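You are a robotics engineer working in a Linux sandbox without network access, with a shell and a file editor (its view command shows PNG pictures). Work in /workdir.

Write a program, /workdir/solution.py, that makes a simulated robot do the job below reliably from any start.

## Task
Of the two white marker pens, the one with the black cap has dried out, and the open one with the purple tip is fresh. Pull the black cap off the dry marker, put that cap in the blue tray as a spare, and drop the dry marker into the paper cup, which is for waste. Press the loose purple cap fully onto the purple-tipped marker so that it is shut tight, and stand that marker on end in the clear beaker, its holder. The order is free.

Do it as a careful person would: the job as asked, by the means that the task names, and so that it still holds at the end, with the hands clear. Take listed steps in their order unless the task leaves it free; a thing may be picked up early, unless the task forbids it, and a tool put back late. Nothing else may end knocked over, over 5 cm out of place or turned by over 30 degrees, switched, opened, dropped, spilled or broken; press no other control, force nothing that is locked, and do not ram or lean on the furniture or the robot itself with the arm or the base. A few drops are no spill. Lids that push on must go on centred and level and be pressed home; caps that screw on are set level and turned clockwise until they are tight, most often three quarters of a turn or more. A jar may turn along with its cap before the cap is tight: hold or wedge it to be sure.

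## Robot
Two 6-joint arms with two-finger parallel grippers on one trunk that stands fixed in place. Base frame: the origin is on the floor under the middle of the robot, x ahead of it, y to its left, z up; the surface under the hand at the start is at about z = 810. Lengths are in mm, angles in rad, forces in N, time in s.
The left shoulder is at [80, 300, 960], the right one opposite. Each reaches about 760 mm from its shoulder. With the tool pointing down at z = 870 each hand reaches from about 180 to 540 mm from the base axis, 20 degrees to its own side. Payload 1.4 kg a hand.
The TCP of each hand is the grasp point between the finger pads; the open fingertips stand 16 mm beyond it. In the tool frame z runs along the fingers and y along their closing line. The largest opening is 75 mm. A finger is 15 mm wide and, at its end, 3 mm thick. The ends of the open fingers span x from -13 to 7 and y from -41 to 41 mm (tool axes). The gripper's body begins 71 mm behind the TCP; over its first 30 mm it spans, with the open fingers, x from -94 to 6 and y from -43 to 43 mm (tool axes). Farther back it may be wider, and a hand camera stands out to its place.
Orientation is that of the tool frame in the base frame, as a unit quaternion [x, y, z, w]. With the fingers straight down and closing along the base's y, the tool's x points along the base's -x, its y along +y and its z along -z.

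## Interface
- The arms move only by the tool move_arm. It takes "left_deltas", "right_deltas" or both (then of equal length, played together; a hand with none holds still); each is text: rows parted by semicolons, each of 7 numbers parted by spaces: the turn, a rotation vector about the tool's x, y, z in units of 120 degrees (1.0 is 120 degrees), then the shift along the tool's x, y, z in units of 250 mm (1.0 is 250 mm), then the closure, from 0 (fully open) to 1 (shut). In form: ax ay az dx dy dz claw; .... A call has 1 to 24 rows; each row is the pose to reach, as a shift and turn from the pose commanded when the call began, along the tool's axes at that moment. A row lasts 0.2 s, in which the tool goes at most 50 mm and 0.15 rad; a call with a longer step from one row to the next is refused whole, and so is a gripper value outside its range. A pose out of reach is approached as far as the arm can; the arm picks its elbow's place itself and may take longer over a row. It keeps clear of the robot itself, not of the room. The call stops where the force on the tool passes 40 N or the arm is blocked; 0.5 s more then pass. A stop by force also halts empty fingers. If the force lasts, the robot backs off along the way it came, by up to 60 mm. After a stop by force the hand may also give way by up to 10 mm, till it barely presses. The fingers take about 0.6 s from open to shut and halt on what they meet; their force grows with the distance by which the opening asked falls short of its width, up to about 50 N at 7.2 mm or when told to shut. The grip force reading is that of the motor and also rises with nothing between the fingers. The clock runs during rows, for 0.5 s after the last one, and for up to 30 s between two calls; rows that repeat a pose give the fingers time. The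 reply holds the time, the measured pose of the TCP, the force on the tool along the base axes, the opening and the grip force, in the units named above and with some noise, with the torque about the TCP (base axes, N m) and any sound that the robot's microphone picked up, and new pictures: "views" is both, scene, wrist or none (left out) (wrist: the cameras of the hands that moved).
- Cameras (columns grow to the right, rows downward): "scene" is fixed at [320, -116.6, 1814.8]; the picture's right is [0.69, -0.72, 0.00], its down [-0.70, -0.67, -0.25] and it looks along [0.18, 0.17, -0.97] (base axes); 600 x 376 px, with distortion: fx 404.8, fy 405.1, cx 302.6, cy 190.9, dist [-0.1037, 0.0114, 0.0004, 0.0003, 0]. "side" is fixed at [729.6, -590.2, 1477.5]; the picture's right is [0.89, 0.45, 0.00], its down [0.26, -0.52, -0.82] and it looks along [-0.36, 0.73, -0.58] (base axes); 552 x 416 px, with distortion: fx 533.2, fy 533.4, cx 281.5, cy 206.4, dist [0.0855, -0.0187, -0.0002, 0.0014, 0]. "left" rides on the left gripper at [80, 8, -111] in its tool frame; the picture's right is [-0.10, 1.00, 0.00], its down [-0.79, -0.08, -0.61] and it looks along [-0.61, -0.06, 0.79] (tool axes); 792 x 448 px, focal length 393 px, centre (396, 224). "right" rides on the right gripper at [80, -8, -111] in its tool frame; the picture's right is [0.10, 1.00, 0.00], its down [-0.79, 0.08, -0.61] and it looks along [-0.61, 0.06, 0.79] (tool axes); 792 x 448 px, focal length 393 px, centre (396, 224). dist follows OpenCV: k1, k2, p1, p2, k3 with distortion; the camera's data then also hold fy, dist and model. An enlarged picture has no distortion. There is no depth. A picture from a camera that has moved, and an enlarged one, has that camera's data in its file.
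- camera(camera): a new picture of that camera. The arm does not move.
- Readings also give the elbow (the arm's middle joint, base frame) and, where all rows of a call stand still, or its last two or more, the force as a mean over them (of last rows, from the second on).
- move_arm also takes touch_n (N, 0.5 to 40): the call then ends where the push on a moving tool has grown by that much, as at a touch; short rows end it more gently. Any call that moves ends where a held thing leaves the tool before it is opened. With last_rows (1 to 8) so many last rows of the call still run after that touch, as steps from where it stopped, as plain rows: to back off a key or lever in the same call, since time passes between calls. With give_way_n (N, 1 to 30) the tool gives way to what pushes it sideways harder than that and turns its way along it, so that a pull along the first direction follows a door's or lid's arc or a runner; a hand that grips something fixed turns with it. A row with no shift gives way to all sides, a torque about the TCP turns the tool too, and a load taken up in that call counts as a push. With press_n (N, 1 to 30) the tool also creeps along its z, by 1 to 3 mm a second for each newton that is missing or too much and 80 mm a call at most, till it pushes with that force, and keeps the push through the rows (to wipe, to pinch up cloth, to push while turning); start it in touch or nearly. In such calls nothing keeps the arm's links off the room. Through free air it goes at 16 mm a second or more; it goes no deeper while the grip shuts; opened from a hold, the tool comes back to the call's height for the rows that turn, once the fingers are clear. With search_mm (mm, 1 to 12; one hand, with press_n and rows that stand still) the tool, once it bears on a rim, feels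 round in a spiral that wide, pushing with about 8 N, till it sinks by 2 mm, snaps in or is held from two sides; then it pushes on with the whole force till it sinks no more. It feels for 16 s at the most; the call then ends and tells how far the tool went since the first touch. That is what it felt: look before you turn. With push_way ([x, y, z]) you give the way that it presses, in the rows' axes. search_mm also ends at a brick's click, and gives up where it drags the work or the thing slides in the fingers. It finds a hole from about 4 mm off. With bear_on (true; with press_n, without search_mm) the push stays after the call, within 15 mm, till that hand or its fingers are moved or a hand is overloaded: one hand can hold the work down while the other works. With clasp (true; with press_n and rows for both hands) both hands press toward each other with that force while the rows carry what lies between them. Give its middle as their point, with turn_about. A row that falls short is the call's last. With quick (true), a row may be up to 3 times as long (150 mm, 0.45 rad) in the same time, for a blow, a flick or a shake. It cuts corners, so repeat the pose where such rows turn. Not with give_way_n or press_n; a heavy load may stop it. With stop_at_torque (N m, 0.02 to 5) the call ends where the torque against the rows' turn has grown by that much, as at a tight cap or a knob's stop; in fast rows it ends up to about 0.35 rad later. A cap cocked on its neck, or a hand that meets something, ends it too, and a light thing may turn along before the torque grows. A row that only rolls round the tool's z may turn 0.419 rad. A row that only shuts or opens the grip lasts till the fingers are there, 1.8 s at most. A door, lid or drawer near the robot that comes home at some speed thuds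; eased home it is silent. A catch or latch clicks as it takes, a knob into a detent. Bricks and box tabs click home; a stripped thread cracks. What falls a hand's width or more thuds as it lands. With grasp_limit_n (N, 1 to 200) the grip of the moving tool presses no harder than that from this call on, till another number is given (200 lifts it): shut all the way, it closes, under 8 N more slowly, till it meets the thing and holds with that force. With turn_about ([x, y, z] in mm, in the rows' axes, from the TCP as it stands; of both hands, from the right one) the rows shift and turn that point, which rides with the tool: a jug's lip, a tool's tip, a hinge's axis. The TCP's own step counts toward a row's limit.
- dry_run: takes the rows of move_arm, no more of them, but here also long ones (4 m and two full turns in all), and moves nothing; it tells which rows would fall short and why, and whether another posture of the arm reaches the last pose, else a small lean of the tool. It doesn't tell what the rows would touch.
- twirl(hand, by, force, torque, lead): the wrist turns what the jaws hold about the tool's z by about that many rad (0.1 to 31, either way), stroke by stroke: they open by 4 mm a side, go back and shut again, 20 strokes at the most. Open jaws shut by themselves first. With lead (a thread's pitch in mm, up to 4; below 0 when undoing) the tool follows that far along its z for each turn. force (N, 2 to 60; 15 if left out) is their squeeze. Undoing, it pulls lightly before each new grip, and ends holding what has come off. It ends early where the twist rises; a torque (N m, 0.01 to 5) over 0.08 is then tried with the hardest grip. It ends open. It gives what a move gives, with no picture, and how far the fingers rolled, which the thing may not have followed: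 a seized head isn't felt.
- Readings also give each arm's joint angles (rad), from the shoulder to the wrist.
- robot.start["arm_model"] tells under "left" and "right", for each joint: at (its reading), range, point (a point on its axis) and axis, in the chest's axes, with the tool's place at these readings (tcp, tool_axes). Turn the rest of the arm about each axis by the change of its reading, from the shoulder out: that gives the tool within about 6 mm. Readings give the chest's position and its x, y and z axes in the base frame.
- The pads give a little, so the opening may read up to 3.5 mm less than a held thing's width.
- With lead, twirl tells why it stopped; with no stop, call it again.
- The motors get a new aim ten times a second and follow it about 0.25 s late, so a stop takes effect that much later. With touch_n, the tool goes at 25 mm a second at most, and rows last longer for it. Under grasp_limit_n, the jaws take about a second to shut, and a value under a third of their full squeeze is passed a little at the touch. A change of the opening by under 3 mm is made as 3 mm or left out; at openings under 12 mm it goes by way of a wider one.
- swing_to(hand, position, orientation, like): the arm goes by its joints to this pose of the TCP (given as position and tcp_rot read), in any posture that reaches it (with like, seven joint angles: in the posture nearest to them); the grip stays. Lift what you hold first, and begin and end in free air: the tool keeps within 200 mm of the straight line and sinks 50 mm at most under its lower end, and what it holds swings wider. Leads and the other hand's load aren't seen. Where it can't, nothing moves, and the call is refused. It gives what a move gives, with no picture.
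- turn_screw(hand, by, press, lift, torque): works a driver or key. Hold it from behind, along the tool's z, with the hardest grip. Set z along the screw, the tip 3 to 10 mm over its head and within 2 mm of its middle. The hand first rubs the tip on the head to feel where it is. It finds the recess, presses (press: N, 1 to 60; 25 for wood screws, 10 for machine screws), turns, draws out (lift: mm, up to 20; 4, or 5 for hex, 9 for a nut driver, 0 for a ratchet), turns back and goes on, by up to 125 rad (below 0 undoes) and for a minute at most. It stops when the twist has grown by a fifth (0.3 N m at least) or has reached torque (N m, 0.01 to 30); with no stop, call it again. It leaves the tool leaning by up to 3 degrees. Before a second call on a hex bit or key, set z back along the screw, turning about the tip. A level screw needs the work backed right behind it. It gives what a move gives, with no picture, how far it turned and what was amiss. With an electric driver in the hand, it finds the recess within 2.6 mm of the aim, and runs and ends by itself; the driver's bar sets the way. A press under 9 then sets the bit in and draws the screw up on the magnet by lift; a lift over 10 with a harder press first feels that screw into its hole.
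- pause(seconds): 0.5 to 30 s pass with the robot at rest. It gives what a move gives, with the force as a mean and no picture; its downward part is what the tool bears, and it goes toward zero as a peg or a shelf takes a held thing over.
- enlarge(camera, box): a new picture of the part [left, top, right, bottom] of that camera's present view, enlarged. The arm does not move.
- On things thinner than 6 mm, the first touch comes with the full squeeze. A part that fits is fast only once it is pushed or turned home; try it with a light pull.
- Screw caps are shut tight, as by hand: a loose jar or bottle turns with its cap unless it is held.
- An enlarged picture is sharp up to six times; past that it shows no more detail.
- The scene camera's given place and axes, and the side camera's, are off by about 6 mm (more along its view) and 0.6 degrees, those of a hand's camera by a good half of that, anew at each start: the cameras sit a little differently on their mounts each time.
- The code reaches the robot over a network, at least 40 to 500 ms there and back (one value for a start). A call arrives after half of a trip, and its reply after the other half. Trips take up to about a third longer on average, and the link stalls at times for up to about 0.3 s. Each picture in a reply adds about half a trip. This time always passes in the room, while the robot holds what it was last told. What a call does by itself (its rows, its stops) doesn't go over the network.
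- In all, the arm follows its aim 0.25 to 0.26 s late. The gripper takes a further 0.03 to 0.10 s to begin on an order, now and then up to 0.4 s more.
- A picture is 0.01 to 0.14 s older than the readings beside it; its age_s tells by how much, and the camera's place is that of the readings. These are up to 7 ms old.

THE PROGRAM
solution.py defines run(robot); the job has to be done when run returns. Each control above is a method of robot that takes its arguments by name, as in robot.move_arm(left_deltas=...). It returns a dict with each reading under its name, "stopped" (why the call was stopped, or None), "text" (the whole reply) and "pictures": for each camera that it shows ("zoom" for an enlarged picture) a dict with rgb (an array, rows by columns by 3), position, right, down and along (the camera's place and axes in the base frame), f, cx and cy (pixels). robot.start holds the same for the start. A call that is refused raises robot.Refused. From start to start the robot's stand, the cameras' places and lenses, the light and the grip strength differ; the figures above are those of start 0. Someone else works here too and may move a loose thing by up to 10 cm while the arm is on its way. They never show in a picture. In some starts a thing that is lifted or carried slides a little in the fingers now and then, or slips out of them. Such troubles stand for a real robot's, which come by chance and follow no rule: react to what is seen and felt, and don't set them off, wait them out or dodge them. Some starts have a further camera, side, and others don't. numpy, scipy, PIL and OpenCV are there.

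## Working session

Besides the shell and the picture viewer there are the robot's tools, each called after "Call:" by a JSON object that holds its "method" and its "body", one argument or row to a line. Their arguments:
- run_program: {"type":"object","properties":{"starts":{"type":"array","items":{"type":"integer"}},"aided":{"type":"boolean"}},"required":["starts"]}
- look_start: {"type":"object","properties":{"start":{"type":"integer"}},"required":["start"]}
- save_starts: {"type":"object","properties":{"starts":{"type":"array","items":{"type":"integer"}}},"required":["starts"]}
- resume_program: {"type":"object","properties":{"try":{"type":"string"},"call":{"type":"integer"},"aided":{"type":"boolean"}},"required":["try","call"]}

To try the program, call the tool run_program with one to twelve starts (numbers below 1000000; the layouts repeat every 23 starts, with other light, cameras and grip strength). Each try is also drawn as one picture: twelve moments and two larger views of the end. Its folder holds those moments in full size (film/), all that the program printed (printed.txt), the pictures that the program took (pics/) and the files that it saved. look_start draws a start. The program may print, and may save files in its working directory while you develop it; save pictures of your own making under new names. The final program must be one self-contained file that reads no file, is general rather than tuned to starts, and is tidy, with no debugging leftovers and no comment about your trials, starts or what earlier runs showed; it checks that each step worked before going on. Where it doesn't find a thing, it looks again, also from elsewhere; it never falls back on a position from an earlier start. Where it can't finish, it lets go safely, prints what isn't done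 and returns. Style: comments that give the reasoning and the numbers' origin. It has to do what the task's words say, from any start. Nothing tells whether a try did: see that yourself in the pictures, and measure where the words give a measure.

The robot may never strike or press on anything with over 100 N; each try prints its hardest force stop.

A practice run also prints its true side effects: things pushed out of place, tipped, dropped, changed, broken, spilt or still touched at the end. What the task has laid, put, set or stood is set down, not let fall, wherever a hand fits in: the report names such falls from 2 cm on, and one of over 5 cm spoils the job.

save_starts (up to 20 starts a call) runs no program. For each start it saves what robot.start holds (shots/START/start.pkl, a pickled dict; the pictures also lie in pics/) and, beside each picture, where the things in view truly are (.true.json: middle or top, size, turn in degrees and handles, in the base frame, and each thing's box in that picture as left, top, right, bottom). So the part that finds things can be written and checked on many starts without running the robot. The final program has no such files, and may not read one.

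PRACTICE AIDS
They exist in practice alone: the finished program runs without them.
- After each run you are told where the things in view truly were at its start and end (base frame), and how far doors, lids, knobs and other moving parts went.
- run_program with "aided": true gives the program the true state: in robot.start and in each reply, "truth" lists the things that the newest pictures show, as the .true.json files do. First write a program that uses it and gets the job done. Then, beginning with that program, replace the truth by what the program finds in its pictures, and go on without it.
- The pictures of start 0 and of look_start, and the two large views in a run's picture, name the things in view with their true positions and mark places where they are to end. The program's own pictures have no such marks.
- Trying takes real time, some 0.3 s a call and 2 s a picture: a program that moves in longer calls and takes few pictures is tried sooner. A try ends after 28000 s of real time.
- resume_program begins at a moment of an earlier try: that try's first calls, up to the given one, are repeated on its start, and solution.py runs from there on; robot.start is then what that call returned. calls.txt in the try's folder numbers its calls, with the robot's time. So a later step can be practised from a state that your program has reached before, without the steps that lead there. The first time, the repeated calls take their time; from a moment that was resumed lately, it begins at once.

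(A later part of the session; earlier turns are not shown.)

Call:
{"method": "run_program", "body": {
  "starts": [0,2,3]
}}

```text
start 0: the program ran to its end; ended at 424 s after 314 calls; force stops 1, the hardest at 40 N; side effects: none; picture: runs/016_start0/film.png
truly, at the start (base frame, mm): marker middle [470.0, 161.0, 819.0], turned 0.0 degrees; paper cup middle [620.0, 110.0, 866.0], turned 0.0 degrees; marker middle [500.0, -89.0, 819.0], turned 0.0 degrees; beaker middle [560.0, -170.0, 875.0], turned 0.0 degrees; parts tray middle [550.0, 430.0, 845.0], turned 90.0 degrees; experiment module middle [590.0, -390.0, 860.0], turned 0.0 degrees; marker cap middle [470.0, 108.0, 819.0], turned 0.0 degrees; marker cap middle [460.0, 70.0, 831.0], turned 0.0 degrees; first desk left drawer middle [542.0, 370.0, 691.0], slid to 0.0 (shut 0.0, open 320.0); first desk right drawer middle [542.0, -230.0, 691.0], slid to 0.0 (shut 0.0, open 320.0); first power console voltage knob middle [751.0, 330.0, 925.0], turned to -0.0 degrees (shut 0.0, open 228.0); first power console direct voltage knob middle [751.0, -280.0, 930.0], turned to 0.0 degrees (shut 0.0, open 240.0); first power console direct current switch middle [755.0, -180.0, 910.0], turned to -7.0 degrees (shut -7.0, open 7.0); first power console start button middle [755.0, 522.0, 890.0], slid to -0.0 (shut 0.0, open 3.0)
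truly, at the end (base frame, mm): marker middle [457.0, 7.0, 819.0], turned 60.0 degrees; paper cup middle [660.0, 111.0, 866.0], turned 8.0 degrees; marker middle [562.0, -189.0, 873.0], turned -8.0 degrees; beaker middle [565.0, -179.0, 875.0], turned 7.0 degrees; marker cap middle [541.0, 427.0, 823.0], turned 92.0 degrees; parts tray middle [550.0, 430.0, 845.0], turned 90.0 degrees; fuse holder middle [459.0, -347.0, 680.0], turned -90.0 degrees
truly, parts that move: first desk left drawer slides from 0 (shut) to 320 (open) mm: 0 at the start, 0 to 0 on the way, 0 at the end; first desk right drawer slides from 0 (shut) to 320 (open) mm: 0 at the start, 0 to 0 on the way, 0 at the end; first power console voltage knob turns from 0 (shut) to 228 (open) degrees: -0 at the start, -0 to -0 on the way, -0 at the end; first power console direct voltage knob turns from 0 (shut) to 240 (open) degrees: 0 at the start, 0 to 0 on the way, 0 at the end; first power console direct current switch turns from -7 (shut) to 7 (open) degrees: -7 at the start, -7 to -7 on the way, -7 at the end; first power console start button slides from 0 (shut) to 3 (open) mm: -0 at the start, -0 to -0 on the way, -0 at the end; first resistance box tens knob turns from 0 (shut) to 270 (open) degrees: 0 at the start, 0 to 0 on the way, 0 at the end; first milliammeter input switch turns from -7 (shut) to 7 (open) degrees: -7 at the start, -7 to -7 on the way, -7 at the end
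[106] Setback: a move ended early: stopped in row 2 (left hand): the force on the tool passed its limit at 40 N (the readings are from after the stop); the commanded pose is now the measured one
[248] Setback: a move ended early: a pose was out of reach
[277] Setback: a hand is held back by something
[280] Setback: a hand is held back by something
[283] Setback: a hand is held back by something
[286] Setback: a hand is held back by something
[289] Setback: a hand is held back by something
[292] Setback: a hand is held back by something
[295] Setback: a hand is held back by something
[314] The purple marker is in the beaker.
[314] The black cap is in the tray.
[314] NOT DONE: the black marker is not in the cup.

start 2: the program ran to its end; ended at 326 s after 240 calls; force stops 0; side effects: none; picture: runs/016_start2/film.png
truly, at the start (base frame, mm): marker middle [420.0, 161.0, 819.0], turned 0.0 degrees; paper cup middle [570.0, 110.0, 866.0], turned 0.0 degrees; marker middle [450.0, -89.0, 819.0], turned 0.0 degrees; beaker middle [510.0, -170.0, 875.0], turned 0.0 degrees; experiment module middle [540.0, -390.0, 860.0], turned 0.0 degrees; first desk right drawer middle [492.0, -230.0, 691.0], slid to 0.0 (shut 0.0, open 320.0); marker cap middle [420.0, 108.0, 819.0], turned 0.0 degrees; parts tray middle [500.0, 430.0, 845.0], turned 90.0 degrees; marker cap middle [410.0, 70.0, 831.0], turned 0.0 degrees; first desk left drawer middle [492.0, 370.0, 691.0], slid to 0.0 (shut 0.0, open 320.0); first power console direct voltage knob middle [701.0, -280.0, 930.0], turned to 0.0 degrees (shut 0.0, open 240.0); first power console direct current switch middle [705.0, -180.0, 910.0], turned to -7.0 degrees (shut -7.0, open 7.0); first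 power console voltage knob middle [701.0, 330.0, 925.0], turned to -0.0 degrees (shut 0.0, open 228.0)
truly, at the end (base frame, mm): marker middle [575.0, 124.0, 871.0], turned -5.0 degrees; paper cup middle [570.0, 109.0, 866.0], turned 0.0 degrees; marker middle [498.0, -185.0, 873.0], turned -17.0 degrees; beaker middle [510.0, -170.0, 875.0], turned 0.0 degrees; parts tray middle [500.0, 430.0, 845.0], turned 90.0 degrees; marker cap middle [508.0, 434.0, 823.0], turned 179.0 degrees; experiment module middle [540.0, -390.0, 860.0], turned 0.0 degrees; fuse holder middle [409.0, -347.0, 680.0], turned -90.0 degrees; first desk left drawer middle [492.0, 370.0, 691.0], slid to 0.0 (shut 0.0, open 320.0)
truly, parts that move: first desk right drawer slides from 0 (shut) to 320 (open) mm: 0 at the start, 0 to 0 on the way, 0 at the end; first desk left drawer slides from 0 (shut) to 320 (open) mm: 0 at the start, 0 to 0 on the way, 0 at the end; first power console direct voltage knob turns from 0 (shut) to 240 (open) degrees: 0 at the start, 0 to 0 on the way, 0 at the end; first power console direct current switch turns from -7 (shut) to 7 (open) degrees: -7 at the start, -7 to -7 on the way, -7 at the end; first power console voltage knob turns from 0 (shut) to 228 (open) degrees: -0 at the start, -0 to -0 on the way, -0 at the end; first voltmeter input switch turns from -7 (shut) to 7 (open) degrees: -7 at the start, -7 to -7 on the way, -7 at the end; first milliammeter input switch turns from -7 (shut) to 7 (open) degrees: -7 at the start, -7 to -7 on the way, -7 at the end; first milliammeter pointer turns from 0 (shut) to 88 (open) degrees: -0 at the start, -0 to -0 on the way, -0 at the end
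[240] The purple marker is in the beaker.
[240] The black cap is in the tray.
[240] The black marker is in the cup.

start 3: the program ran to its end; ended at 316 s after 233 calls; force stops 0; side effects: none; picture: runs/016_start3/film.png
truly, at the start (base frame, mm): marker middle [470.0, 161.0, 819.0], turned 0.0 degrees; paper cup middle [620.0, 110.0, 866.0], turned 0.0 degrees; marker middle [500.0, -89.0, 819.0], turned 0.0 degrees; beaker middle [560.0, -170.0, 875.0], turned 0.0 degrees; parts tray middle [550.0, 430.0, 845.0], turned 90.0 degrees; experiment module middle [590.0, -390.0, 860.0], turned 0.0 degrees; marker cap middle [470.0, 108.0, 819.0], turned 0.0 degrees; marker cap middle [460.0, 70.0, 831.0], turned 0.0 degrees; first desk right drawer middle [542.0, -230.0, 691.0], slid to 0.0 (shut 0.0, open 320.0); first desk left drawer middle [542.0, 370.0, 691.0], slid to 0.0 (shut 0.0, open 320.0); first power console direct voltage knob middle [751.0, -280.0, 930.0], turned to 0.0 degrees (shut 0.0, open 240.0); first power console voltage knob middle [751.0, 330.0, 925.0], turned to -0.0 degrees (shut 0.0, open 228.0); first power console direct current switch middle [755.0, -180.0, 910.0], turned to -7.0 degrees (shut -7.0, open 7.0); first power console start button middle [755.0, 522.0, 890.0], slid to -0.0 (shut 0.0, open 3.0)
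truly, at the end (base frame, mm): marker middle [470.0, 161.0, 819.0], turned 0.0 degrees; paper cup middle [620.0, 110.0, 866.0], turned 0.0 degrees; marker middle [534.0, -187.0, 872.0], turned 37.0 degrees; beaker middle [542.0, -173.0, 875.0], turned 3.0 degrees; parts tray middle [550.0, 430.0, 845.0], turned 90.0 degrees; fuse holder middle [459.0, -347.0, 680.0], turned -90.0 degrees; experiment module middle [590.0, -390.0, 860.0], turned 0.0 degrees
truly, parts that move: first desk right drawer slides from 0 (shut) to 320 (open) mm: 0 at the start, 0 to 0 on the way, 0 at the end; first desk left drawer slides from 0 (shut) to 320 (open) mm: 0 at the start, 0 to 0 on the way, 0 at the end; first power console direct voltage knob turns from 0 (shut) to 240 (open) degrees: 0 at the start, 0 to 0 on the way, 0 at the end; first power console voltage knob turns from 0 (shut) to 228 (open) degrees: -0 at the start, -0 to -0 on the way, -0 at the end; first power console direct current switch turns from -7 (shut) to 7 (open) degrees: -7 at the start, -7 to -7 on the way, -7 at the end; first power console start button slides from 0 (shut) to 3 (open) mm: -0 at the start, -0 to -0 on the way, -0 at the end; first resistance box tens knob turns from 0 (shut) to 270 (open) degrees: 0 at the start, 0 to 0 on the way, 0 at the end; first resistance box hundreds knob turns from 0 (shut) to 270 (open) degrees: 270 at the start, 270 to 270 on the way, 270 at the end
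[132] Setback: no way into the beaker
[136] Setback: no place to lay the purple marker
[140] Setback: no place to lay the purple marker
[144] Setback: no place to lay the purple marker
[148] Setback: no place to lay the purple marker
[152] Setback: no place to lay the purple marker
[156] Setback: no place to lay the purple marker
[160] Setback: no place to lay the purple marker
[164] Setback: no place to lay the purple marker
[168] Setback: no place to lay the purple marker
[172] Setback: no place to lay the purple marker
[172] Setback: no place to lay the purple marker
[233] NOT DONE: the purple marker is not in the beaker.
[233] NOT DONE: the black cap is not in the tray.
[233] NOT DONE: the black marker is not in the cup.
```

View /workdir/runs/016_start2/film.png

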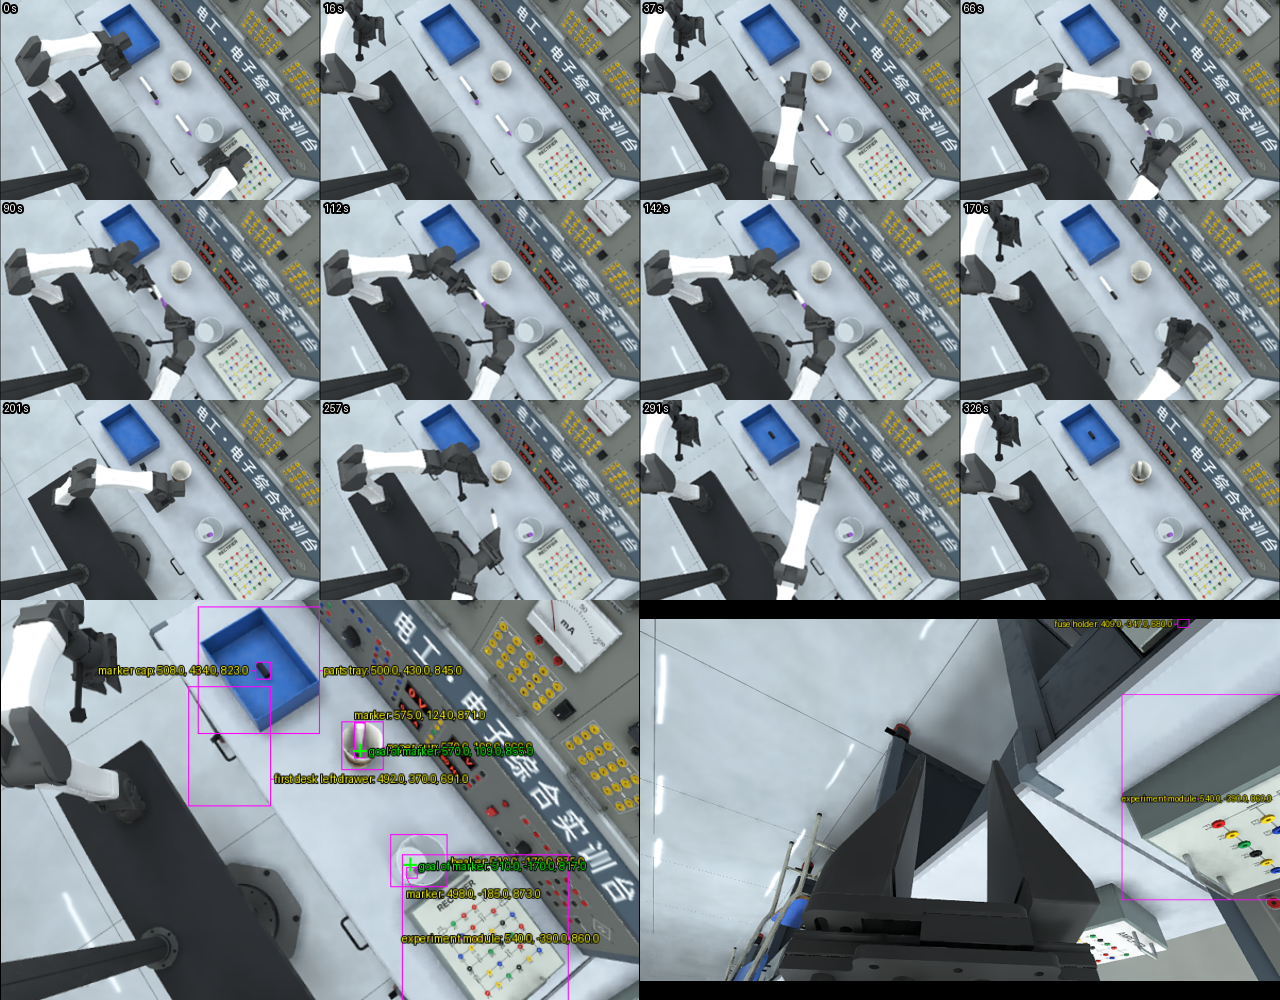

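```bash
cd /workdir && cut -c1-210 runs/016_start2/trace.txt | grep -v "rim " | sed -n 18,200p
```

```text
[31 59s] pick purple marker [ 452.3 -108.   819. ] [-0. -1.  0.] grasp(left turn 180 lean 38 s -68 o 42)
[31 59s]   stand_by right
[32 68s]     travel right T[ 391.9 -200.   925. ] z[ 0.35  0.36 -0.87] x[-0.61 -0.62 -0.5 ] -> None off 2.2
[35 87s]   travel left T[452.7 -30.2 877.9] z[-0.   -0.62 -0.79] x[ 0.    0.79 -0.62] -> None off 1.6
[39 91s]   sight left purple marker [ 452.3 -108.   819. ] [-0. -1.  0.] -> purple marker [ 450.9 -120.9  814.5] [ 0.02 -1.   -0.03] fit#6
[39 91s]   recalibrate [ -2.81 -12.89  -2.61] -> None 
[42 96s]   sight left purple marker [ 450.9 -120.9  818.9] [ 0.02 -1.    0.  ] -> purple marker [ 450.  -123.1  814.5] [ 0.02 -1.   -0.02] fit#7
[42 96s]   recalibrate [-0.86 -2.16 -3.06] -> None 
[50 113s]   lower left 15 -> None [450.3 -47.  835.3] lag [ 3.03 -0.77  6.32] F [0.3 1.  1.5]
[51 116s]   grip left 0 -> None 16.8 [450.5 -47.1 834.6]
[52 119s] look 
[55 122s] /look -> None black marker:black marker+ [419.9 126.4 819. ] [-0.01 -1.    0.  ] cup:[568.3 104.2 922. ] beaker:[ 509.3 -172.8  940. ] tray:[502. 428. 880.] [ 88. 130.] fit#8
[55 122s] bring_together left right
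[55 123s]   plan_meeting left purple marker [-55.8   0.   55. ] [-0.79  0.    0.62] right purple cap [10.7  0.  34.6] [-0.5  -0.   -0.87] [416.94  10.   810.  ] 1 -> left:T[422.3 100.9 973.7] z[ 0.33 -0.83 -0.4
[55 123s]   stand_by right
[57 138s]   travel left T[426.7 153.  956.9] z[ 0.33 -0.83 -0.46] x[ 0.36  0.56 -0.75] -> None off 1.4
[60 156s]   travel right T[409.7  -9.4 998.6] z[ 0.55  0.83 -0.12] x[-0.79  0.47 -0.4 ] -> None off 1.5
[60 156s] shut False
[62 159s]   measure  -> None gap 59.2 aside [ 9.18 -0.54  0.25] angle 3.4 fit#9
[69 173s]     measure  -> None gap 37.2 aside [-0.7  -0.33 -1.37] angle 7.3 fit#11
[78 190s]     measure  -> None gap 20.7 aside [ 0.98 -0.81 -2.29] angle 8.9 fit#13
[86 206s]     drive 16.00 0 [-0.05 -0.54 -1.72] [-0.   -0.04 -0.13] -> 16.80 aside [-1.5 -0.4 -1.6] ang 8.0 F [-0.6  1.8 -2.3] [ 0.3 -0.8  1.1]
[87 209s]     drive 15.00 2 [-0.05 -0.54 -1.72] [-0.   -0.04 -0.13] -> 5.49 aside [0.5 0.  0.2] ang 7.3 F [ 1.7 -0.2 -2.5] [-1.7 -1.3  1.1]
[88 211s]     drive 13.50 2.50 0.00 [-0.   -0.04 -0.13] [0.04 0.45 1.43] -> 3.49 aside [0.2 0.3 1.1] ang 7.4 F [-0.5  0.3 -4.6] [0.7 0.1 2.2]
[89 214s]     drive 13.50 2.50 0.00 [-0.   -0.04 -0.13] [0.08 0.9  2.86] -> 4.41 aside [0.7 0.8 2.8] ang 7.2 F [-1.6 -0.2 -5.2] [-1.2 -0.9  3.4]
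[90 217s]     drive 7 3 0.00 [-0.   -0.03 -0.08] [0.05 0.54 1.72] -> -0.39 aside [0.7 0.5 1.8] ang 4.7 F [ 1.6 -0.4 -1.3] [-2.1 -1.3  2.5]
[91 220s]     drive 7 3 0.00 [-0.   -0.01 -0.04] [0.03 0.27 0.86] -> -0.58 aside [0.9 0.3 1.1] ang 2.7 F [0.5 0.2 0.1] [ 0.  -1.6  1.7]
[92 222s]     drive 7 3 0.00 [-0. -0. -0.] [0. 0. 0.] -> -0.18 aside [ 0.4 -0.1 -0.1] ang 1.9 F [1.1 1.  0.6] [ 1.3 -2.2 -0.1]
[93 225s]     drive 0 4 -> -1.23 aside [ 0.6 -0.2 -0.6] ang 0.8 F [ 0.4  5.6 -0.9] [-0.5 -4.4  2.3]
[93 225s]   enter 0.00 -> True 
[94 229s]   drive -4.03 8 -> -3.37 aside [0.5 0.1 0.4] ang 1.0 F [-1.7 10.4 -1.8] [-2.5 -9.9  5.1]
[95 233s]   TEXT None ['heard: snap']
[95 233s]   drive -5.25 15 -> -7.82 aside [1.1 0.4 1.6] ang 1.6 F [-0.8 17.4 -6.9] [ -1.  -13.8   4.5]
[96 236s]   drive -7.82 21 -> -10.27 aside [1.4 0.6 2.1] ang 2.7 F [-0.5 24.7 -7.9] [ -1.7 -19.5   3.6]
[97 239s]   drive -10.27 26 -> -12.75 aside [1.6 1.  3.2] ang 3.4 F [ -2.   28.1 -10.1] [ -2.7 -23.3   7.7]
[98 242s]   drive -12.75 30.00 -> -15.46 aside [2.1 1.2 4.1] ang 4.4 F [ -0.3  34.2 -11.3] [ -2.5 -28.8   9.1]
[99 245s]   drive -15.46 30.00 -> -15.37 aside [2.5 1.2 4.1] ang 3.9 F [ -3.4  32.5 -11.9] [ -2.1 -28.7   9.7]
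[100 251s]   drive -5.25 15 -> -7.83 aside [1.6 0.2 1. ] ang 2.6 F [-1.9 12.9 -6.1] [ -0.8 -14.9   4.9]
[101 257s]   drive -0.00 0 -> 1.09 aside [ 1.4 -0.3 -0.6] ang 1.4 F [ 3.3 -0.9  1.9] [ 0.5 -1.3  1. ]
[102 261s]     drive 1.09 -3 -> 4.08 aside [-0.7 -0.2 -0.6] ang 1.2 F [-3.8 -4.   0.1] [ 2.   2.1 -2. ]
[103 263s]     drive 4.08 -3 -> 4.28 aside [-0.8 -0.1 -0.6] ang 1.1 F [-1.8 -2.9  0.1] [ 2.2  2.3 -2.6]
[104 266s]     drive 1.09 0 -> 0.65 aside [ 0.7 -0.1 -0.3] ang 1.2 F [-0.9  0.4 -1.5] [-0.6 -1.6  1.4]
[104 266s]   holds  ->  
[105 270s]   drive -2.15 8 -> -4.67 aside [ 1.  -0.   0.1] ang 1.8 F [ 0.1  8.8 -3.4] [-1.  -7.7  4.7]
[106 274s]   drive -5.25 15 -> -7.88 aside [0.7 0.2 0.8] ang 2.2 F [ 1.8 17.9 -5.1] [ -1.6 -14.1   3.9]
[107 277s]   drive -7.88 21 -> -10.83 aside [1.4 0.6 2.2] ang 2.6 F [ 2.  21.  -5.5] [ -1.2 -19.3   6.5]
[108 281s]   drive -10.83 26 -> -13.16 aside [1.8 0.7 2.5] ang 3.2 F [ -1.8  29.1 -10.4] [ -1.3 -24.5   6.4]
[109 285s]   drive -13.16 30.00 -> -15.56 aside [2.2 1.1 3.6] ang 3.3 F [ 5.2 34.7 -8.6] [ -1.7 -28.6   8.3]
[110 287s]   drive -15.56 30.00 -> -15.62 aside [2.3 1.1 3.6] ang 3.2 F [  0.9  31.5 -12.2] [ -2.2 -28.6   9.1]
[111 293s]   drive -5.25 15 -> -8.07 aside [1.4 0.1 0.6] ang 2.2 F [-1.3 13.2 -4.5] [ -0.7 -14.7   4.6]
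[112 298s]   drive -0.00 0 -> 1.00 aside [ 1.5 -0.3 -0.7] ang 1.0 F [ 1.  -1.3  0.2] [-0.3 -1.9 -1. ]
[112 299s]   plan_insertion right purple marker+ [13.7 -0.4 44.4] [-0.51 -0.   -0.86] beaker -> [12: T[ 467.9 -189.7 1093.6] z[ 0.56  0.42 -0.72] x[-0.45 -0.57 -0.68] .. T[ 501.4 -180.2  960.7] z[ 0.36  0.36 -0
[112 299s]   hand_over left right
[113 302s]     grip left 32 -> None 32.4 [413.4  95.3 976.7]
[114 306s] look 
[117 308s] /look -> None black marker:black marker+ [419.9 126.4 819. ] [-0.01 -1.    0.  ] tray:[502. 428. 880.] [ 88. 130.] cup:[568.3 104.2 922. ] beaker:[ 508.3 -173.8  940. ] fit#14
[117 308s] plan_insertion right purple marker+ [13.7 -0.4 44.4] [-0.51 -0.   -0.86] beaker -> [12: T[ 466.9 -190.6 1093.6] z[ 0.56  0.42 -0.72] x[-0.45 -0.57 -0.68] .. T[ 500.4 -181.2  960.7] z[ 0.36  0.36 -0.8
[117 308s] deliver right [12: T[ 466.9 -190.6 1093.6] z[ 0.56  0.42 -0.72] x[-0.45 -0.57 -0.68] .. T[ 500.4 -181.2  960.7] z[ 0.36  0.36 -0.86] x[-0.6  -0.62 -0.51]]
[117 308s]   stand_by left
[119 326s]     travel left T[179.9 507.8 975. ] z[ 0.09  0.15 -0.98] x[-0.49 -0.85 -0.17] -> None off 3.5
[122 345s]   travel right T[ 466.9 -190.6 1093.6] z[ 0.56  0.42 -0.72] x[-0.45 -0.57 -0.68] -> None off 1.5
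[122 345s]   locate_held right
[123 346s]   confirm right beaker
[124 351s]     travel right T[ 376.2 -190.2 1094.9] z[ 0.56  0.42 -0.72] x[-0.45 -0.57 -0.69] -> None off 3.0
[125 351s]   plan_insertion right purple marker+ [13.7 -0.4 44.4] [-0.51 -0.   -0.86] beaker T[ 466.9 -190.6 1093.6] z[ 0.56  0.42 -0.72] x[-0.45 -0.57 -0.68] -> [12: T[ 466.9 -190.6 1093.6] z[ 0.56  0.42 -0.72
[127 358s]   travel right T[ 466.9 -190.6 1093.6] z[ 0.56  0.42 -0.72] x[-0.45 -0.57 -0.68] -> None off 1.0
[139 390s]   lower right 22 -> None [ 500.2 -181.4  941.6] lag [ 0.27 -1.14  5.94] F [-0.4  0.2  1.1]
[140 393s]   grip right 32 -> None 32.0 [ 499.9 -181.   938.9]
[141 394s] look 
[144 396s] /look -> None beaker:[ 508.3 -173.8  940. ] cup:[568.3 105.2 922. ] tray:[502. 428. 880.] [ 88. 130.] black marker:black marker+ [419.9 126.5 819. ] [-0.01 -1.    0.  ] fit#16
[144 396s] plan_grasps black marker+ [419.9 126.5 819. ] [-0.01 -1.    0.  ] [1: left .. left] [1: 24 .. 24] -> [20: grasp(left turn 180 lean 0 s 24 o 42) .. grasp(left turn 0 lean -30 s 24 o 32)] 
[144 396s] pick black marker+ [419.9 126.5 819. ] [-0.01 -1.    0.  ] grasp(left turn 180 lean 0 s 24 o 42)
[144 396s]   stand_by right
[145 402s]     travel right T[ 179.9 -507.8  975. ] z[ 0.09 -0.15 -0.98] x[-0.49  0.85 -0.17] -> None off 2.9
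[148 412s]   travel left T[419.7 102.5 877. ] z[-0. -0. -1.] x[0.01 1.   0.  ] -> None off 1.8
[152 415s]   sight left black marker+ [419.9 126.5 819. ] [-0.01 -1.    0.  ] -> black marker+ [419.7 133.1 814.8] [ 0.01 -1.    0.03] fit#16
[152 415s]   recalibrate [ 0.31  6.64 -3.54] -> None 
[160 424s]   sight left black marker+ [419.7 133.2 819. ] [ 0.01 -1.    0.  ] -> black marker+ [420.3 134.3 815.5] [ 0.02 -1.    0.02] fit#17
[160 424s]   recalibrate [ 0.78  1.17 -3.03] -> None 
[167 433s]   lower left 15 -> None [422.3 109.6 826.6] lag [ 2.36 -2.72 10.79] F [ 0.2 -2.4  5.4]
[168 435s]   grip left 0 -> None 16.8 [419.6 109.9 826.7]
[169 439s] look 
[172 441s] /look -> None cup:[569.4 112.  922. ] beaker:[ 509.4 -166.   940. ] tray:[504. 434. 880.] [130.  88.] fit#18
[172 441s] take_barrel left -1
[172 442s]   plan_insertion right black marker [59.8  0.  38.3] [0.87 0.   0.5 ] cup -> [11: T[ 566.9  110.  1045.4] z[ 0.67  0.54 -0.5 ] x[-0.39 -0.31 -0.87] .. T[566.9 110.  935.4] z[ 0.67  0.54 -0.5 ] x[-0.3
[172 442s]   plan_meeting right black marker [59.8  0.  38.3] [0.87 0.   0.5 ] left black cap [24.  0.  8.] [-1.  0.  0.] [416.94  10.   810.  ] -1 -> right:T[433.5   2.6 994.5] z[ 0.98  0.08 -0.16] x[-0.09  0.
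[172 442s]   stand_by right None
[175 470s]   travel left T[470.5  89.6 983.7] z[ 0.63 -0.41 -0.66] x[-0.41 -0.9   0.17] -> None off 2.7
[178 490s]   travel right T[414.2 -43.3 999.8] z[ 0.98  0.08 -0.16] x[-0.1   0.99 -0.09] -> None off 1.4
[185 504s]   grip right 0 -> None 16.8 [432.    8.5 992.4]
[185 504s] uncap 
[186 507s]     drive 0.00 -3.00 -> 3.16 aside [ 2.2 -1.  -0.1] ang 0.9 F [-0.8 -1.8  1.5] [ 2.4 -3.8  0.1]
[187 510s]     drive 3.16 -5.00 -> 4.57 aside [ 3.2 -1.4  0.1] ang 1.2 F [3.6 6.3 0.6] [ 0.9 -4.5 -2.4]
[188 512s]     drive 4.57 -7.00 -> 5.51 aside [ 3.6 -1.6  0.3] ang 1.3 F [4.9 8.1 0.3] [ 1.5 -7.2  0.3]
[189 514s]     drive 5.51 -9.00 -> 6.96 aside [ 4.1 -1.7  0.3] ang 1.7 F [ 6.  10.  -0.8] [-1.5 -9.   0.7]
[190 516s]     drive 6.96 -11.00 -> 7.93 aside [ 4.4 -1.9  0.5] ang 1.5 F [ 7.8 12.2 -0.5] [-1.9 -9.3 -0.6]
[191 519s]   TEXT None ['heard: pop']
[191 519s]     drive 7.93 -13.00 -> 120.63 aside [15.1 -2.9  2.6] ang 26.1 F [ 3.4  2.4 -0.3] [-0.1  1.2 -0.2]
[192 524s]     drive 120.63 0 -> 118.33 aside [ 2.4 -1.3 -1.4] ang 0.7 F [ 1.9  2.2 -1.1] [ 2.3 -0.2  1.3]
[192 524s]   pull  -> True 
[192 524s] look 
[195 527s] /look -> None tray:[504. 434. 880.] [130.  88.] cup:[569.4 112.  922. ] beaker:[ 509.4 -166.   940. ] fit#20
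[195 527s] plan_laying left black cap [24.  0.  8.] [-1.  0.  0.] [3: [504.5 434.5 880. ] .. [466.21 422.92 880.  ]] 813.00 tray -> T[504.5 435.3 834.6] z[ 0.    0.21 -0.98] x[-0.   -0.98 -0.21] 
[195 527s] deliver left [2: T[504.5 435.3 929.6] z[ 0.    0.21 -0.98] x[-0.   -0.98 -0.21] .. T[504.5 435.3 834.6] z[ 0.    0.21 -0.98] x[-0.   -0.98 -0.21]]
[195 527s]   stand_by right
[196 539s]   travel left T[504.5 435.3 929.6] z[ 0.    0.21 -0.98] x[-0.   -0.98 -0.21] -> None off 2.8
[205 559s]   lower left 22 -> None [506.8 434.9 833.1] lag [ 2.51 -0.69 10.62] F [ 0.4 -0.5  3.2]
[206 562s]   grip left 32 -> None 31.6 [506.3 435.  831.1]
[207 566s] look 
[210 568s] /look -> None tray:[504. 434. 880.] [130.  88.] cup:[569.4 113.  922. ] beaker:[ 509.4 -166.   940. ] fit#20
[210 568s] plan_insertion right black marker [59.8  0.  38.3] [0.87 0.   0.5 ] cup -> [11: T[ 566.9  110.9 1045.4] z[ 0.67  0.55 -0.5 ] x[-0.39 -0.31 -0.87] .. T[566.9 110.9 935.4] z[ 0.67  0.55 -0.5 ] x[-0.39 
[210 568s] deliver right [11: T[ 566.9  110.9 1045.4] z[ 0.67  0.55 -0.5 ] x[-0.39 -0.31 -0.87] .. T[566.9 110.9 935.4] z[ 0.67  0.55 -0.5 ] x[-0.39 -0.31 -0.87]]
[210 568s]   stand_by left
[211 579s]     travel left T[179.9 507.8 975. ] z[ 0.09  0.15 -0.98] x[-0.49 -0.85 -0.17] -> None off 2.2
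[214 599s]   travel right T[ 566.9  110.9 1045.4] z[ 0.67  0.55 -0.5 ] x[-0.39 -0.31 -0.87] -> None off 3.0
[214 599s]   locate_held right
[215 600s]   confirm right cup
[216 604s]     travel right T[ 503.5  175.2 1048.3] z[ 0.67  0.55 -0.5 ] x[-0.39 -0.31 -0.87] -> None off 12.1
[217 604s]   plan_insertion right black marker [59.8  0.  38.3] [0.87 0.   0.5 ] cup T[ 566.9  110.9 1045.4] z[ 0.67  0.55 -0.5 ] x[-0.39 -0.31 -0.87] -> [11: T[ 566.9  110.9 1045.4] z[ 0.67  0.55 -0.5 ] x[-0.3
[220 612s]   travel right T[ 566.9  110.9 1045.4] z[ 0.67  0.55 -0.5 ] x[-0.39 -0.31 -0.87] -> None off 1.0
[229 635s]   lower right 6 -> None [565.7 109.8 930.6] lag [-1.01  1.13  5.63] F [-0.4  1.7  1.1]
[230 637s]   grip right 32 -> None 31.6 [566.5 110.4 931.5]
[231 639s] review 
[233 648s]   travel right T[ 179.9 -507.8  975. ] z[ 0.09 -0.15 -0.98] x[-0.49  0.85 -0.17] -> None off 2.4
[240 659s] /review -> None cup:[569.4 112.  922. ] beaker:[ 509.4 -166.   940. ] tray:[503. 434. 880.] [130.  90.] fit#24
[240 659s] PRINT The purple marker is in the beaker.
[240 659s] PRINT The black cap is in the tray.
[240 659s] PRINT The black marker is in the cup.
```

```bash
cd /workdir && cut -c1-200 runs/016_start0/trace.txt | grep -v "rim \|look $" | awk -F'[][ ]' '$2>=84 && $2<=112 || $2>=120 && $2<=150 || $2>=222 && $2<=281' | cut -c1-190
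```

```text
[87 213s]     drive 16.00 0 [ 0.03 -0.3  -1.77] [ 0.   -0.02 -0.14] -> 17.32 aside [-0.1  0.   0.1] ang 8.0 F [-4.1  2.1 -2.2] [-3.2 -1.6  2. ]
[88 216s]     drive 15.00 2 [ 0.03 -0.3  -1.77] [ 0.   -0.02 -0.14] -> 9.44 aside [-0.5 -0.   0.1] ang 6.9 F [-2.5  1.3 -2.3] [-1.8 -0.8  2.6]
[89 219s]     drive 13.50 2.50 0.00 [ 0.   -0.02 -0.14] [-0.03  0.25  1.48] -> 7.57 aside [-0.5  0.1  0.8] ang 6.9 F [-10.6   3.4  -7.7] [-2.  -2.1  3.7]
[90 221s]     drive 13.50 2.50 0.00 [ 0.   -0.02 -0.14] [-0.06  0.5   2.96] -> 7.18 aside [-0.5  0.2  2. ] ang 6.8 F [-7.6  1.4 -6.7] [-1.  -1.5  5.7]
[91 224s]     drive 7 3 0.00 [ 0.   -0.01 -0.08] [-0.03  0.3   1.77] -> -1.24 aside [-0.1  0.2  1.7] ang 3.9 F [5.3 0.8 0.5] [-0.1 -2.9  2.6]
[92 226s]     drive 7 3 0.00 [ 0.   -0.01 -0.04] [-0.02  0.15  0.89] -> -1.02 aside [0.3 0.3 1.8] ang 2.0 F [ 9.6 -0.2  2.3] [-2.4 -3.4  1.2]
[93 229s]     drive 7 3 0.00 [ 0. -0. -0.] [-0.  0.  0.] -> -1.19 aside [0.1 0.2 1.3] ang 1.5 F [5.4 1.2 1.7] [-2.6 -3.4  1.7]
[94 232s]     drive 0 4 -> -2.32 aside [-0.5  0.2  1.6] ang 0.8 F [1.7 3.2 0.1] [-1.8 -2.6  1.7]
[94 232s]   enter 0.00 -> True 
[95 235s]   drive -5.12 8 -> -4.94 aside [-0.4  0.2  1.5] ang 0.8 F [-5.1 11.9 -4.3] [-1.6 -7.5  1.5]
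[96 239s]   TEXT None ['heard: snap']
[96 239s]   drive -5.25 15 -> -9.77 aside [-0.8  0.3  2.7] ang 1.6 F [-7.1 16.3 -6. ] [ -1.  -13.8   1.3]
[97 243s]   drive -9.77 21 -> -12.94 aside [-0.6  0.4  3.2] ang 2.0 F [-9.2 23.8 -7.8] [  0.3 -19.1   4.3]
[98 246s]   drive -12.94 26 -> -15.99 aside [-0.4  0.6  4.3] ang 2.4 F [-4.8 27.7 -4.6] [  1.1 -24.8   4.5]
[99 249s]   drive -15.99 30.00 -> -18.47 aside [-0.7  0.6  4.7] ang 2.8 F [-10.1  32.9  -7.7] [  3.3 -28.9   4.7]
[100 251s]   TEXT stopped in row 2 (left hand): the force on the tool passed its limit at 40 N (the readings are from after the stop); the commanded pose is now the measured one ['stops so f
[100 251s]   drive -18.47 30.00 !! a move ended early: stopped in row 2 (left hand): the force on the tool passed its limit at 40 N (the readings are from after the stop); the commanded pose
[100 251s]   untangle 
[101 255s]   TEXT None ['stops so far: 1, the hardest at 40 N']
[101 255s]       drive -2.64 -3.00 -> 4.40 aside [-0.7  0.   0.6] ang 0.5 F [-1.1 -1.5  1.1] [ 1.8  2.5 -2.3]
[102 258s]   TEXT None ['stops so far: 1, the hardest at 40 N']
[102 258s]       drive 0.86 -5.00 -> 5.75 aside [-0.4  0.   0.4] ang 0.6 F [ 1.9 -5.4  1.9] [ 1.6  3.5 -1.4]
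[103 261s]   TEXT None ['stops so far: 1, the hardest at 40 N']
[103 261s]       drive 2.26 -7.00 -> 7.69 aside [ 0.  -0.1 -0.5] ang 0.5 F [ 1.8 -7.6  2.3] [-1.9  6.6 -2.3]
[104 263s]   TEXT None ['stops so far: 1, the hardest at 40 N']
[104 263s]       drive 3.66 -9.00 -> 8.99 aside [ 0.1 -0.1 -0.4] ang 0.6 F [  1.8 -10.1   2.7] [-1.9  7.4 -2.6]
[105 266s]   TEXT None ['heard: pop', 'stops so far: 1, the hardest at 40 N']
[105 266s]       drive 5.06 -11.00 -> 87.50 aside [-14.1  -4.  -30.1] ang 13.1 F [-4.4  1.3 -2.1] [ 0.3 -0.8 -2.2]
[106 271s]   TEXT None ['stops so far: 1, the hardest at 40 N']
[106 271s]       drive 87.50 0 -> 84.28 aside [ 3.2 -0.5 -5.2] ang 3.1 F [ 5.3  0.  -0.2] [2.1 0.1 0.3]
[106 271s]     pull  -> True 
[106 271s] /shut !! a move ended early: stopped in row 2 (left hand): the force on the tool passed its limit at 40 N (the readings are from after the stop); the commanded pose is now the mea
[106 271s] PRINT Setback: a move ended early: stopped in row 2 (left hand): the force on the tool passed its limit at 40 N (the readings are from after the stop); the commanded pose is now t
[106 271s] recover 
[108 272s] /look -> None black marker:black marker+ [467.6 124.5 819. ] [-0.01 -1.    0.  ] beaker:[ 556.8 -176.9  940. ] tray:[550. 425. 880.] [ 88. 130.] cup:[616.8 103.1 922. ] fit#14
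[108 272s] bring_together left right
[108 273s]   plan_meeting left purple marker [-47.7   0.2  53.7] [-0.77  0.05  0.63] right purple cap [ 9.3 -1.5 31. ] [-0.48 -0.   -0.88] [461.08  10.   810.  ] 1 -> left:T[453.7  53.4 978.
[108 273s]   stand_by right
[109 288s]   TEXT None ['stops so far: 1, the hardest at 40 N']
[110 293s]   TEXT None ['stops so far: 1, the hardest at 40 N']
[110 293s]     travel right T[ 436.1 -150.   890. ] z[ 0.49  0.59 -0.64] x[-0.41 -0.5  -0.77] -> None off 1.5
[111 300s]   TEXT None ['stops so far: 1, the hardest at 40 N']
[112 302s]   TEXT None ['stops so far: 1, the hardest at 40 N']
[120 332s]   measure  -> None gap 57.2 aside [-3.72  1.05  0.95] angle 0.2 fit#15
[121 336s]   TEXT None ['stops so far: 1, the hardest at 40 N']
[122 339s]   TEXT None ['stops so far: 1, the hardest at 40 N']
[123 341s]   TEXT None ['stops so far: 1, the hardest at 40 N']
[124 343s]   TEXT None ['stops so far: 1, the hardest at 40 N']
[125 345s]   TEXT None ['stops so far: 1, the hardest at 40 N']
[127 348s]     measure  -> None gap 33.9 aside [0.5  0.   0.71] angle 7.2 fit#17
[128 350s]   TEXT None ['stops so far: 1, the hardest at 40 N']
[129 353s]   TEXT None ['stops so far: 1, the hardest at 40 N']
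[130 355s]   TEXT None ['stops so far: 1, the hardest at 40 N']
[131 357s]   TEXT None ['stops so far: 1, the hardest at 40 N']
[132 359s]   TEXT None ['stops so far: 1, the hardest at 40 N']
[133 362s]   TEXT None ['stops so far: 1, the hardest at 40 N']
[134 364s]   TEXT None ['stops so far: 1, the hardest at 40 N']
[136 366s]     measure  -> None gap 21.9 aside [ 0.96 -0.66 -2.53] angle 8.0 fit#19
[137 368s]   TEXT None ['stops so far: 1, the hardest at 40 N']
[138 371s]   TEXT None ['stops so far: 1, the hardest at 40 N']
[139 373s]   TEXT None ['stops so far: 1, the hardest at 40 N']
[140 375s]   TEXT None ['stops so far: 1, the hardest at 40 N']
[141 378s]   TEXT None ['stops so far: 1, the hardest at 40 N']
[141 378s]     drive 16.00 0 [-0.07 -0.29 -1.78] [-0.01 -0.02 -0.14] -> 17.47 aside [-0.8 -0.3 -2.6] ang 7.9 F [ 2.   0.  -0.6] [ 0.7 -0.7  2.1]
[142 380s]   TEXT None ['stops so far: 1, the hardest at 40 N']
[142 380s]     drive 15.00 2 [-0.07 -0.29 -1.78] [-0.01 -0.02 -0.14] -> 16.45 aside [-0.1 -0.4 -2.4] ang 8.1 F [-1.3  3.  -2.9] [-1.2 -2.7  0.5]
[143 383s]   TEXT None ['stops so far: 1, the hardest at 40 N']
[143 383s]     drive 13.50 2.50 0.00 [-0.01 -0.02 -0.14] [0.06 0.24 1.48] -> 10.65 aside [ 0.9 -0.   1.1] ang 7.9 F [ 0.5  1.7 -3.9] [ 0.5 -2.1  1.8]
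[144 387s]   TEXT None ['stops so far: 1, the hardest at 40 N']
[144 387s]     drive 13.50 2.50 0.00 [-0.01 -0.02 -0.14] [0.11 0.48 2.96] -> 9.60 aside [1.3 0.2 2.7] ang 8.0 F [ 5.5 -1.2 -3.6] [-1.  -0.4  4.2]
[145 390s]   TEXT None ['stops so far: 1, the hardest at 40 N']
[145 390s]     drive 8.60 3 0.00 [-0.   -0.01 -0.08] [0.07 0.29 1.78] -> 3.89 aside [0.6 0.1 1.6] ang 5.2 F [ 2.8  0.5 -1.4] [ 1.1 -2.3  1.9]
[146 392s]   TEXT None ['stops so far: 1, the hardest at 40 N']
[146 392s]     drive 7 3 0.00 [-0.   -0.01 -0.04] [0.03 0.14 0.89] -> -0.12 aside [0.6 0.1 1.1] ang 2.2 F [3.7 0.8 0.7] [-0.3 -2.2  2.5]
[147 395s]   TEXT None ['stops so far: 1, the hardest at 40 N']
[147 395s]     drive 7 3 0.00 [-0. -0. -0.] [0. 0. 0.] -> -0.17 aside [0.3 0.1 1. ] ang 0.8 F [3.  1.2 0.9] [-1.3 -1.7  0.7]
[148 398s]   TEXT None ['stops so far: 1, the hardest at 40 N']
[148 398s]     drive 0 4 -> -1.35 aside [0.3 0.1 1. ] ang 0.2 F [ 2.3  4.7 -0.1] [-2.2 -2.6  0.1]
[148 398s]   enter 0.00 -> True 
[149 401s]   TEXT None ['stops so far: 1, the hardest at 40 N']
[149 401s]   drive -4.15 8 -> -3.68 aside [0.7 0.1 1.6] ang 0.7 F [ 5.2  8.7 -0.2] [-1.9 -7.4 -0.4]
[150 405s]   TEXT None ['heard: snap', 'stops so far: 1, the hardest at 40 N']
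[150 405s]   drive -5.25 15 -> -7.66 aside [0.1 0.4 2.5] ang 0.8 F [-1.  16.1 -4.9] [ -2.9 -13.    1.7]
[222 638s]   TEXT None ['stops so far: 1, the hardest at 40 N']
[223 640s]   TEXT None ['stops so far: 1, the hardest at 40 N']
[224 643s]   TEXT None ['stops so far: 1, the hardest at 40 N']
[224 643s]   travel left T[478.   40.9 909.2] z[ 0.31 -0.2  -0.93] x[-0.4  -0.91  0.06] -> None off 2.0
[225 657s]   TEXT None ['stops so far: 1, the hardest at 40 N']
[226 668s]   TEXT None ['stops so far: 1, the hardest at 40 N']
[227 670s]   TEXT None ['stops so far: 1, the hardest at 40 N']
[227 670s]   travel right T[413.8 -84.2 932.1] z[ 0.98  0.02 -0.18] x[-0.05  0.99 -0.16] -> None off 1.8
[229 673s]   TEXT None ['stops so far: 1, the hardest at 40 N']
[230 676s]   TEXT None ['stops so far: 1, the hardest at 40 N']
[232 679s]   TEXT None ['stops so far: 1, the hardest at 40 N']
[233 681s]   TEXT None ['stops so far: 1, the hardest at 40 N']
[234 683s]   TEXT None ['stops so far: 1, the hardest at 40 N']
[235 685s]   TEXT None ['stops so far: 1, the hardest at 40 N']
[236 687s]   TEXT None ['stops so far: 1, the hardest at 40 N']
[237 689s]   TEXT None ['stops so far: 1, the hardest at 40 N']
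[238 691s]   TEXT None ['stops so far: 1, the hardest at 40 N']
[239 694s]   TEXT None ['stops so far: 1, the hardest at 40 N']
[239 694s]   grip right 0 -> None 16.8 [432.8 -40.7 913.8]
[239 694s] uncap 
[240 697s]   TEXT None ['stops so far: 1, the hardest at 40 N']
[240 697s]     drive -0.00 -3.00 -> 3.01 aside [ 1.8 -1.  -0.4] ang 0.9 F [1.6 0.9 0.7] [ 0.1 -2.1 -1.2]
[241 700s]   TEXT None ['stops so far: 1, the hardest at 40 N']
[241 700s]     drive 3.01 -5.00 -> 4.56 aside [ 2.  -1.1 -0.3] ang 1.1 F [3.7 4.3 0. ] [-1.5 -3.1 -0.1]
[242 702s]   TEXT None ['stops so far: 1, the hardest at 40 N']
[242 702s]     drive 4.56 -7.00 -> 5.87 aside [ 2.4 -1.3 -0.4] ang 1.0 F [4.  7.  0.1] [-3.6 -5.6 -0.6]
[243 705s]   TEXT None ['stops so far: 1, the hardest at 40 N']
[243 705s]     drive 5.87 -9.00 -> 6.69 aside [ 2.9 -1.7 -0.6] ang 1.2 F [ 4.1 10.  -3. ] [-2.5 -8.1  0.3]
[244 708s]   TEXT None ['stops so far: 1, the hardest at 40 N']
[244 708s]     drive 6.69 -11.00 -> 7.96 aside [ 3.2 -1.8 -0.6] ang 1.4 F [ 4.9 10.1 -0.8] [-4.2 -8.9  1.8]
[245 711s]   TEXT None ['stops so far: 1, the hardest at 40 N']
[245 711s]     drive 7.96 -13.00 -> 9.40 aside [ 3.4 -1.9 -0.4] ang 1.6 F [ 7.7 14.2 -7.4] [ -5.  -11.9   1.7]
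[246 714s]   TEXT None ['heard: pop', 'stops so far: 1, the hardest at 40 N']
[246 714s]     drive 9.40 -15.00 -> 147.88 aside [26.8 -8.4 22.2] ang 27.1 F [ 1.1  2.5 -4.1] [-1.2  1.2  0.1]
[247 720s]   TEXT None ['stops so far: 1, the hardest at 40 N']
[247 720s]     drive 147.88 0 !! a move ended early: a pose was out of reach
[247 720s]   pull  !! a move ended early: a pose was out of reach
[247 720s]   untangle 
[248 723s]   TEXT None ['stops so far: 1, the hardest at 40 N']
[248 723s]     drive 143.13 0 !! a move ended early: a pose was out of reach
[248 723s]   /untangle !! a move ended early: a pose was out of reach
[248 723s] /uncap !! a move ended early: a pose was out of reach
[248 723s] PRINT Setback: a move ended early: a pose was out of reach
[248 723s] recover 
[251 726s] /look -> None cup:[615.6 103.8 922. ] beaker:[ 555.6 -176.2  940. ] tray:[550. 427. 880.] [129.  88.] fit#26
[251 726s] plan_laying left black cap [22.5  0.   5.1] [-0.98  0.    0.17] [3: [549.5 427.  880. ] .. [510.78 416.95 880.  ]] 813.00 tray -> T[547.4 427.  835. ] z[ 0.37 -0.   -0.93] x[-0.93
[251 726s] deliver left [2: T[547.4 427.  930. ] z[ 0.37 -0.   -0.93] x[-0.93  0.   -0.37] .. T[547.4 427.  835. ] z[ 0.37 -0.   -0.93] x[-0.93  0.   -0.37]]
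[251 726s]   stand_by right
[252 738s]   TEXT None ['stops so far: 1, the hardest at 40 N']
[253 744s]   TEXT None ['stops so far: 1, the hardest at 40 N']
[254 746s]   TEXT None ['stops so far: 1, the hardest at 40 N']
[255 749s]   TEXT None ['stops so far: 1, the hardest at 40 N']
[256 751s]   TEXT None ['stops so far: 1, the hardest at 40 N']
[256 751s]   travel left T[547.4 427.  930. ] z[ 0.37 -0.   -0.93] x[-0.93  0.   -0.37] -> None off 2.0
[258 756s]   TEXT None ['stops so far: 1, the hardest at 40 N']
[259 758s]   TEXT None ['stops so far: 1, the hardest at 40 N']
[260 760s]   TEXT None ['stops so far: 1, the hardest at 40 N']
[261 762s]   TEXT None ['stops so far: 1, the hardest at 40 N']
[262 764s]   TEXT None ['stops so far: 1, the hardest at 40 N']
[263 766s]   TEXT None ['stops so far: 1, the hardest at 40 N']
[264 768s]   TEXT None ['stops so far: 1, the hardest at 40 N']
[265 771s]   TEXT None ['stops so far: 1, the hardest at 40 N']
[266 773s]   TEXT None ['stops so far: 1, the hardest at 40 N']
[267 775s]   TEXT None ['stops so far: 1, the hardest at 40 N']
[267 775s]   lower left 22 -> None [548.  430.1 837.3] lag [-20.28  19.41  20.1 ] F [3.7 1.6 5.5]
[268 777s]   TEXT None ['stops so far: 1, the hardest at 40 N']
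[268 777s]   grip left 32 -> None 32.0 [547.9 430.3 833.3]
[269 781s]   TEXT None ['stops so far: 1, the hardest at 40 N']
[272 783s] /look -> None tray:[550. 427. 880.] [129.  88.] cup:[615.6 103.8 922. ] beaker:[ 555.6 -176.2  940. ] fit#26
[272 784s] plan_insertion right black marker [58.3  0.6 40.9] [ 0.86 -0.1   0.51] cup -> [11: T[ 589.6   93.5 1041.6] z[ 0.81  0.5  -0.3 ] x[-0.24 -0.19 -0.95] .. T[614.5  94.2 935.1] z[ 0.7
[272 784s] deliver right [11: T[ 589.6   93.5 1041.6] z[ 0.81  0.5  -0.3 ] x[-0.24 -0.19 -0.95] .. T[614.5  94.2 935.1] z[ 0.71  0.5  -0.5 ] x[-0.47 -0.19 -0.86]]
[272 784s]   stand_by left
[273 792s]   TEXT None ['stops so far: 1, the hardest at 40 N']
[274 794s]   TEXT None ['stops so far: 1, the hardest at 40 N']
[274 794s]     travel left T[180.  507.7 975. ] z[ 0.09  0.15 -0.98] x[-0.49 -0.85 -0.17] -> None off 15.0
[275 803s]   TEXT None ['stops so far: 1, the hardest at 40 N']
[276 809s]   TEXT None ['stops so far: 1, the hardest at 40 N']
[277 811s]   TEXT None ['stops so far: 1, the hardest at 40 N']
[277 811s]   travel right T[ 589.6   93.5 1041.6] z[ 0.81  0.5  -0.3 ] x[-0.24 -0.19 -0.95] !! a hand is held back by something
[277 811s] /deliver !! a hand is held back by something
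[277 811s] PRINT Setback: a hand is held back by something
[277 811s] recover 
[279 813s] /look -> None cup:[615.6 103.8 922. ] beaker:[ 555.6 -176.2  940. ] tray:[550. 425. 880.] [ 88. 130.] fit#26
[279 813s] plan_insertion right black marker [58.3  0.6 40.9] [ 0.86 -0.1   0.51] cup -> [11: T[ 589.6   93.5 1041.6] z[ 0.81  0.5  -0.3 ] x[-0.24 -0.19 -0.95] .. T[614.5  94.2 935.1] z[ 0.7
[279 813s] deliver right [11: T[ 589.6   93.5 1041.6] z[ 0.81  0.5  -0.3 ] x[-0.24 -0.19 -0.95] .. T[614.5  94.2 935.1] z[ 0.71  0.5  -0.5 ] x[-0.47 -0.19 -0.86]]
[279 813s]   stand_by left
[280 816s]   TEXT None ['stops so far: 1, the hardest at 40 N']
[280 816s]   travel right T[ 589.6   93.5 1041.6] z[ 0.81  0.5  -0.3 ] x[-0.24 -0.19 -0.95] !! a hand is held back by something
[280 816s] /deliver !! a hand is held back by something
[280 816s] PRINT Setback: a hand is held back by something
[280 816s] recover 
```

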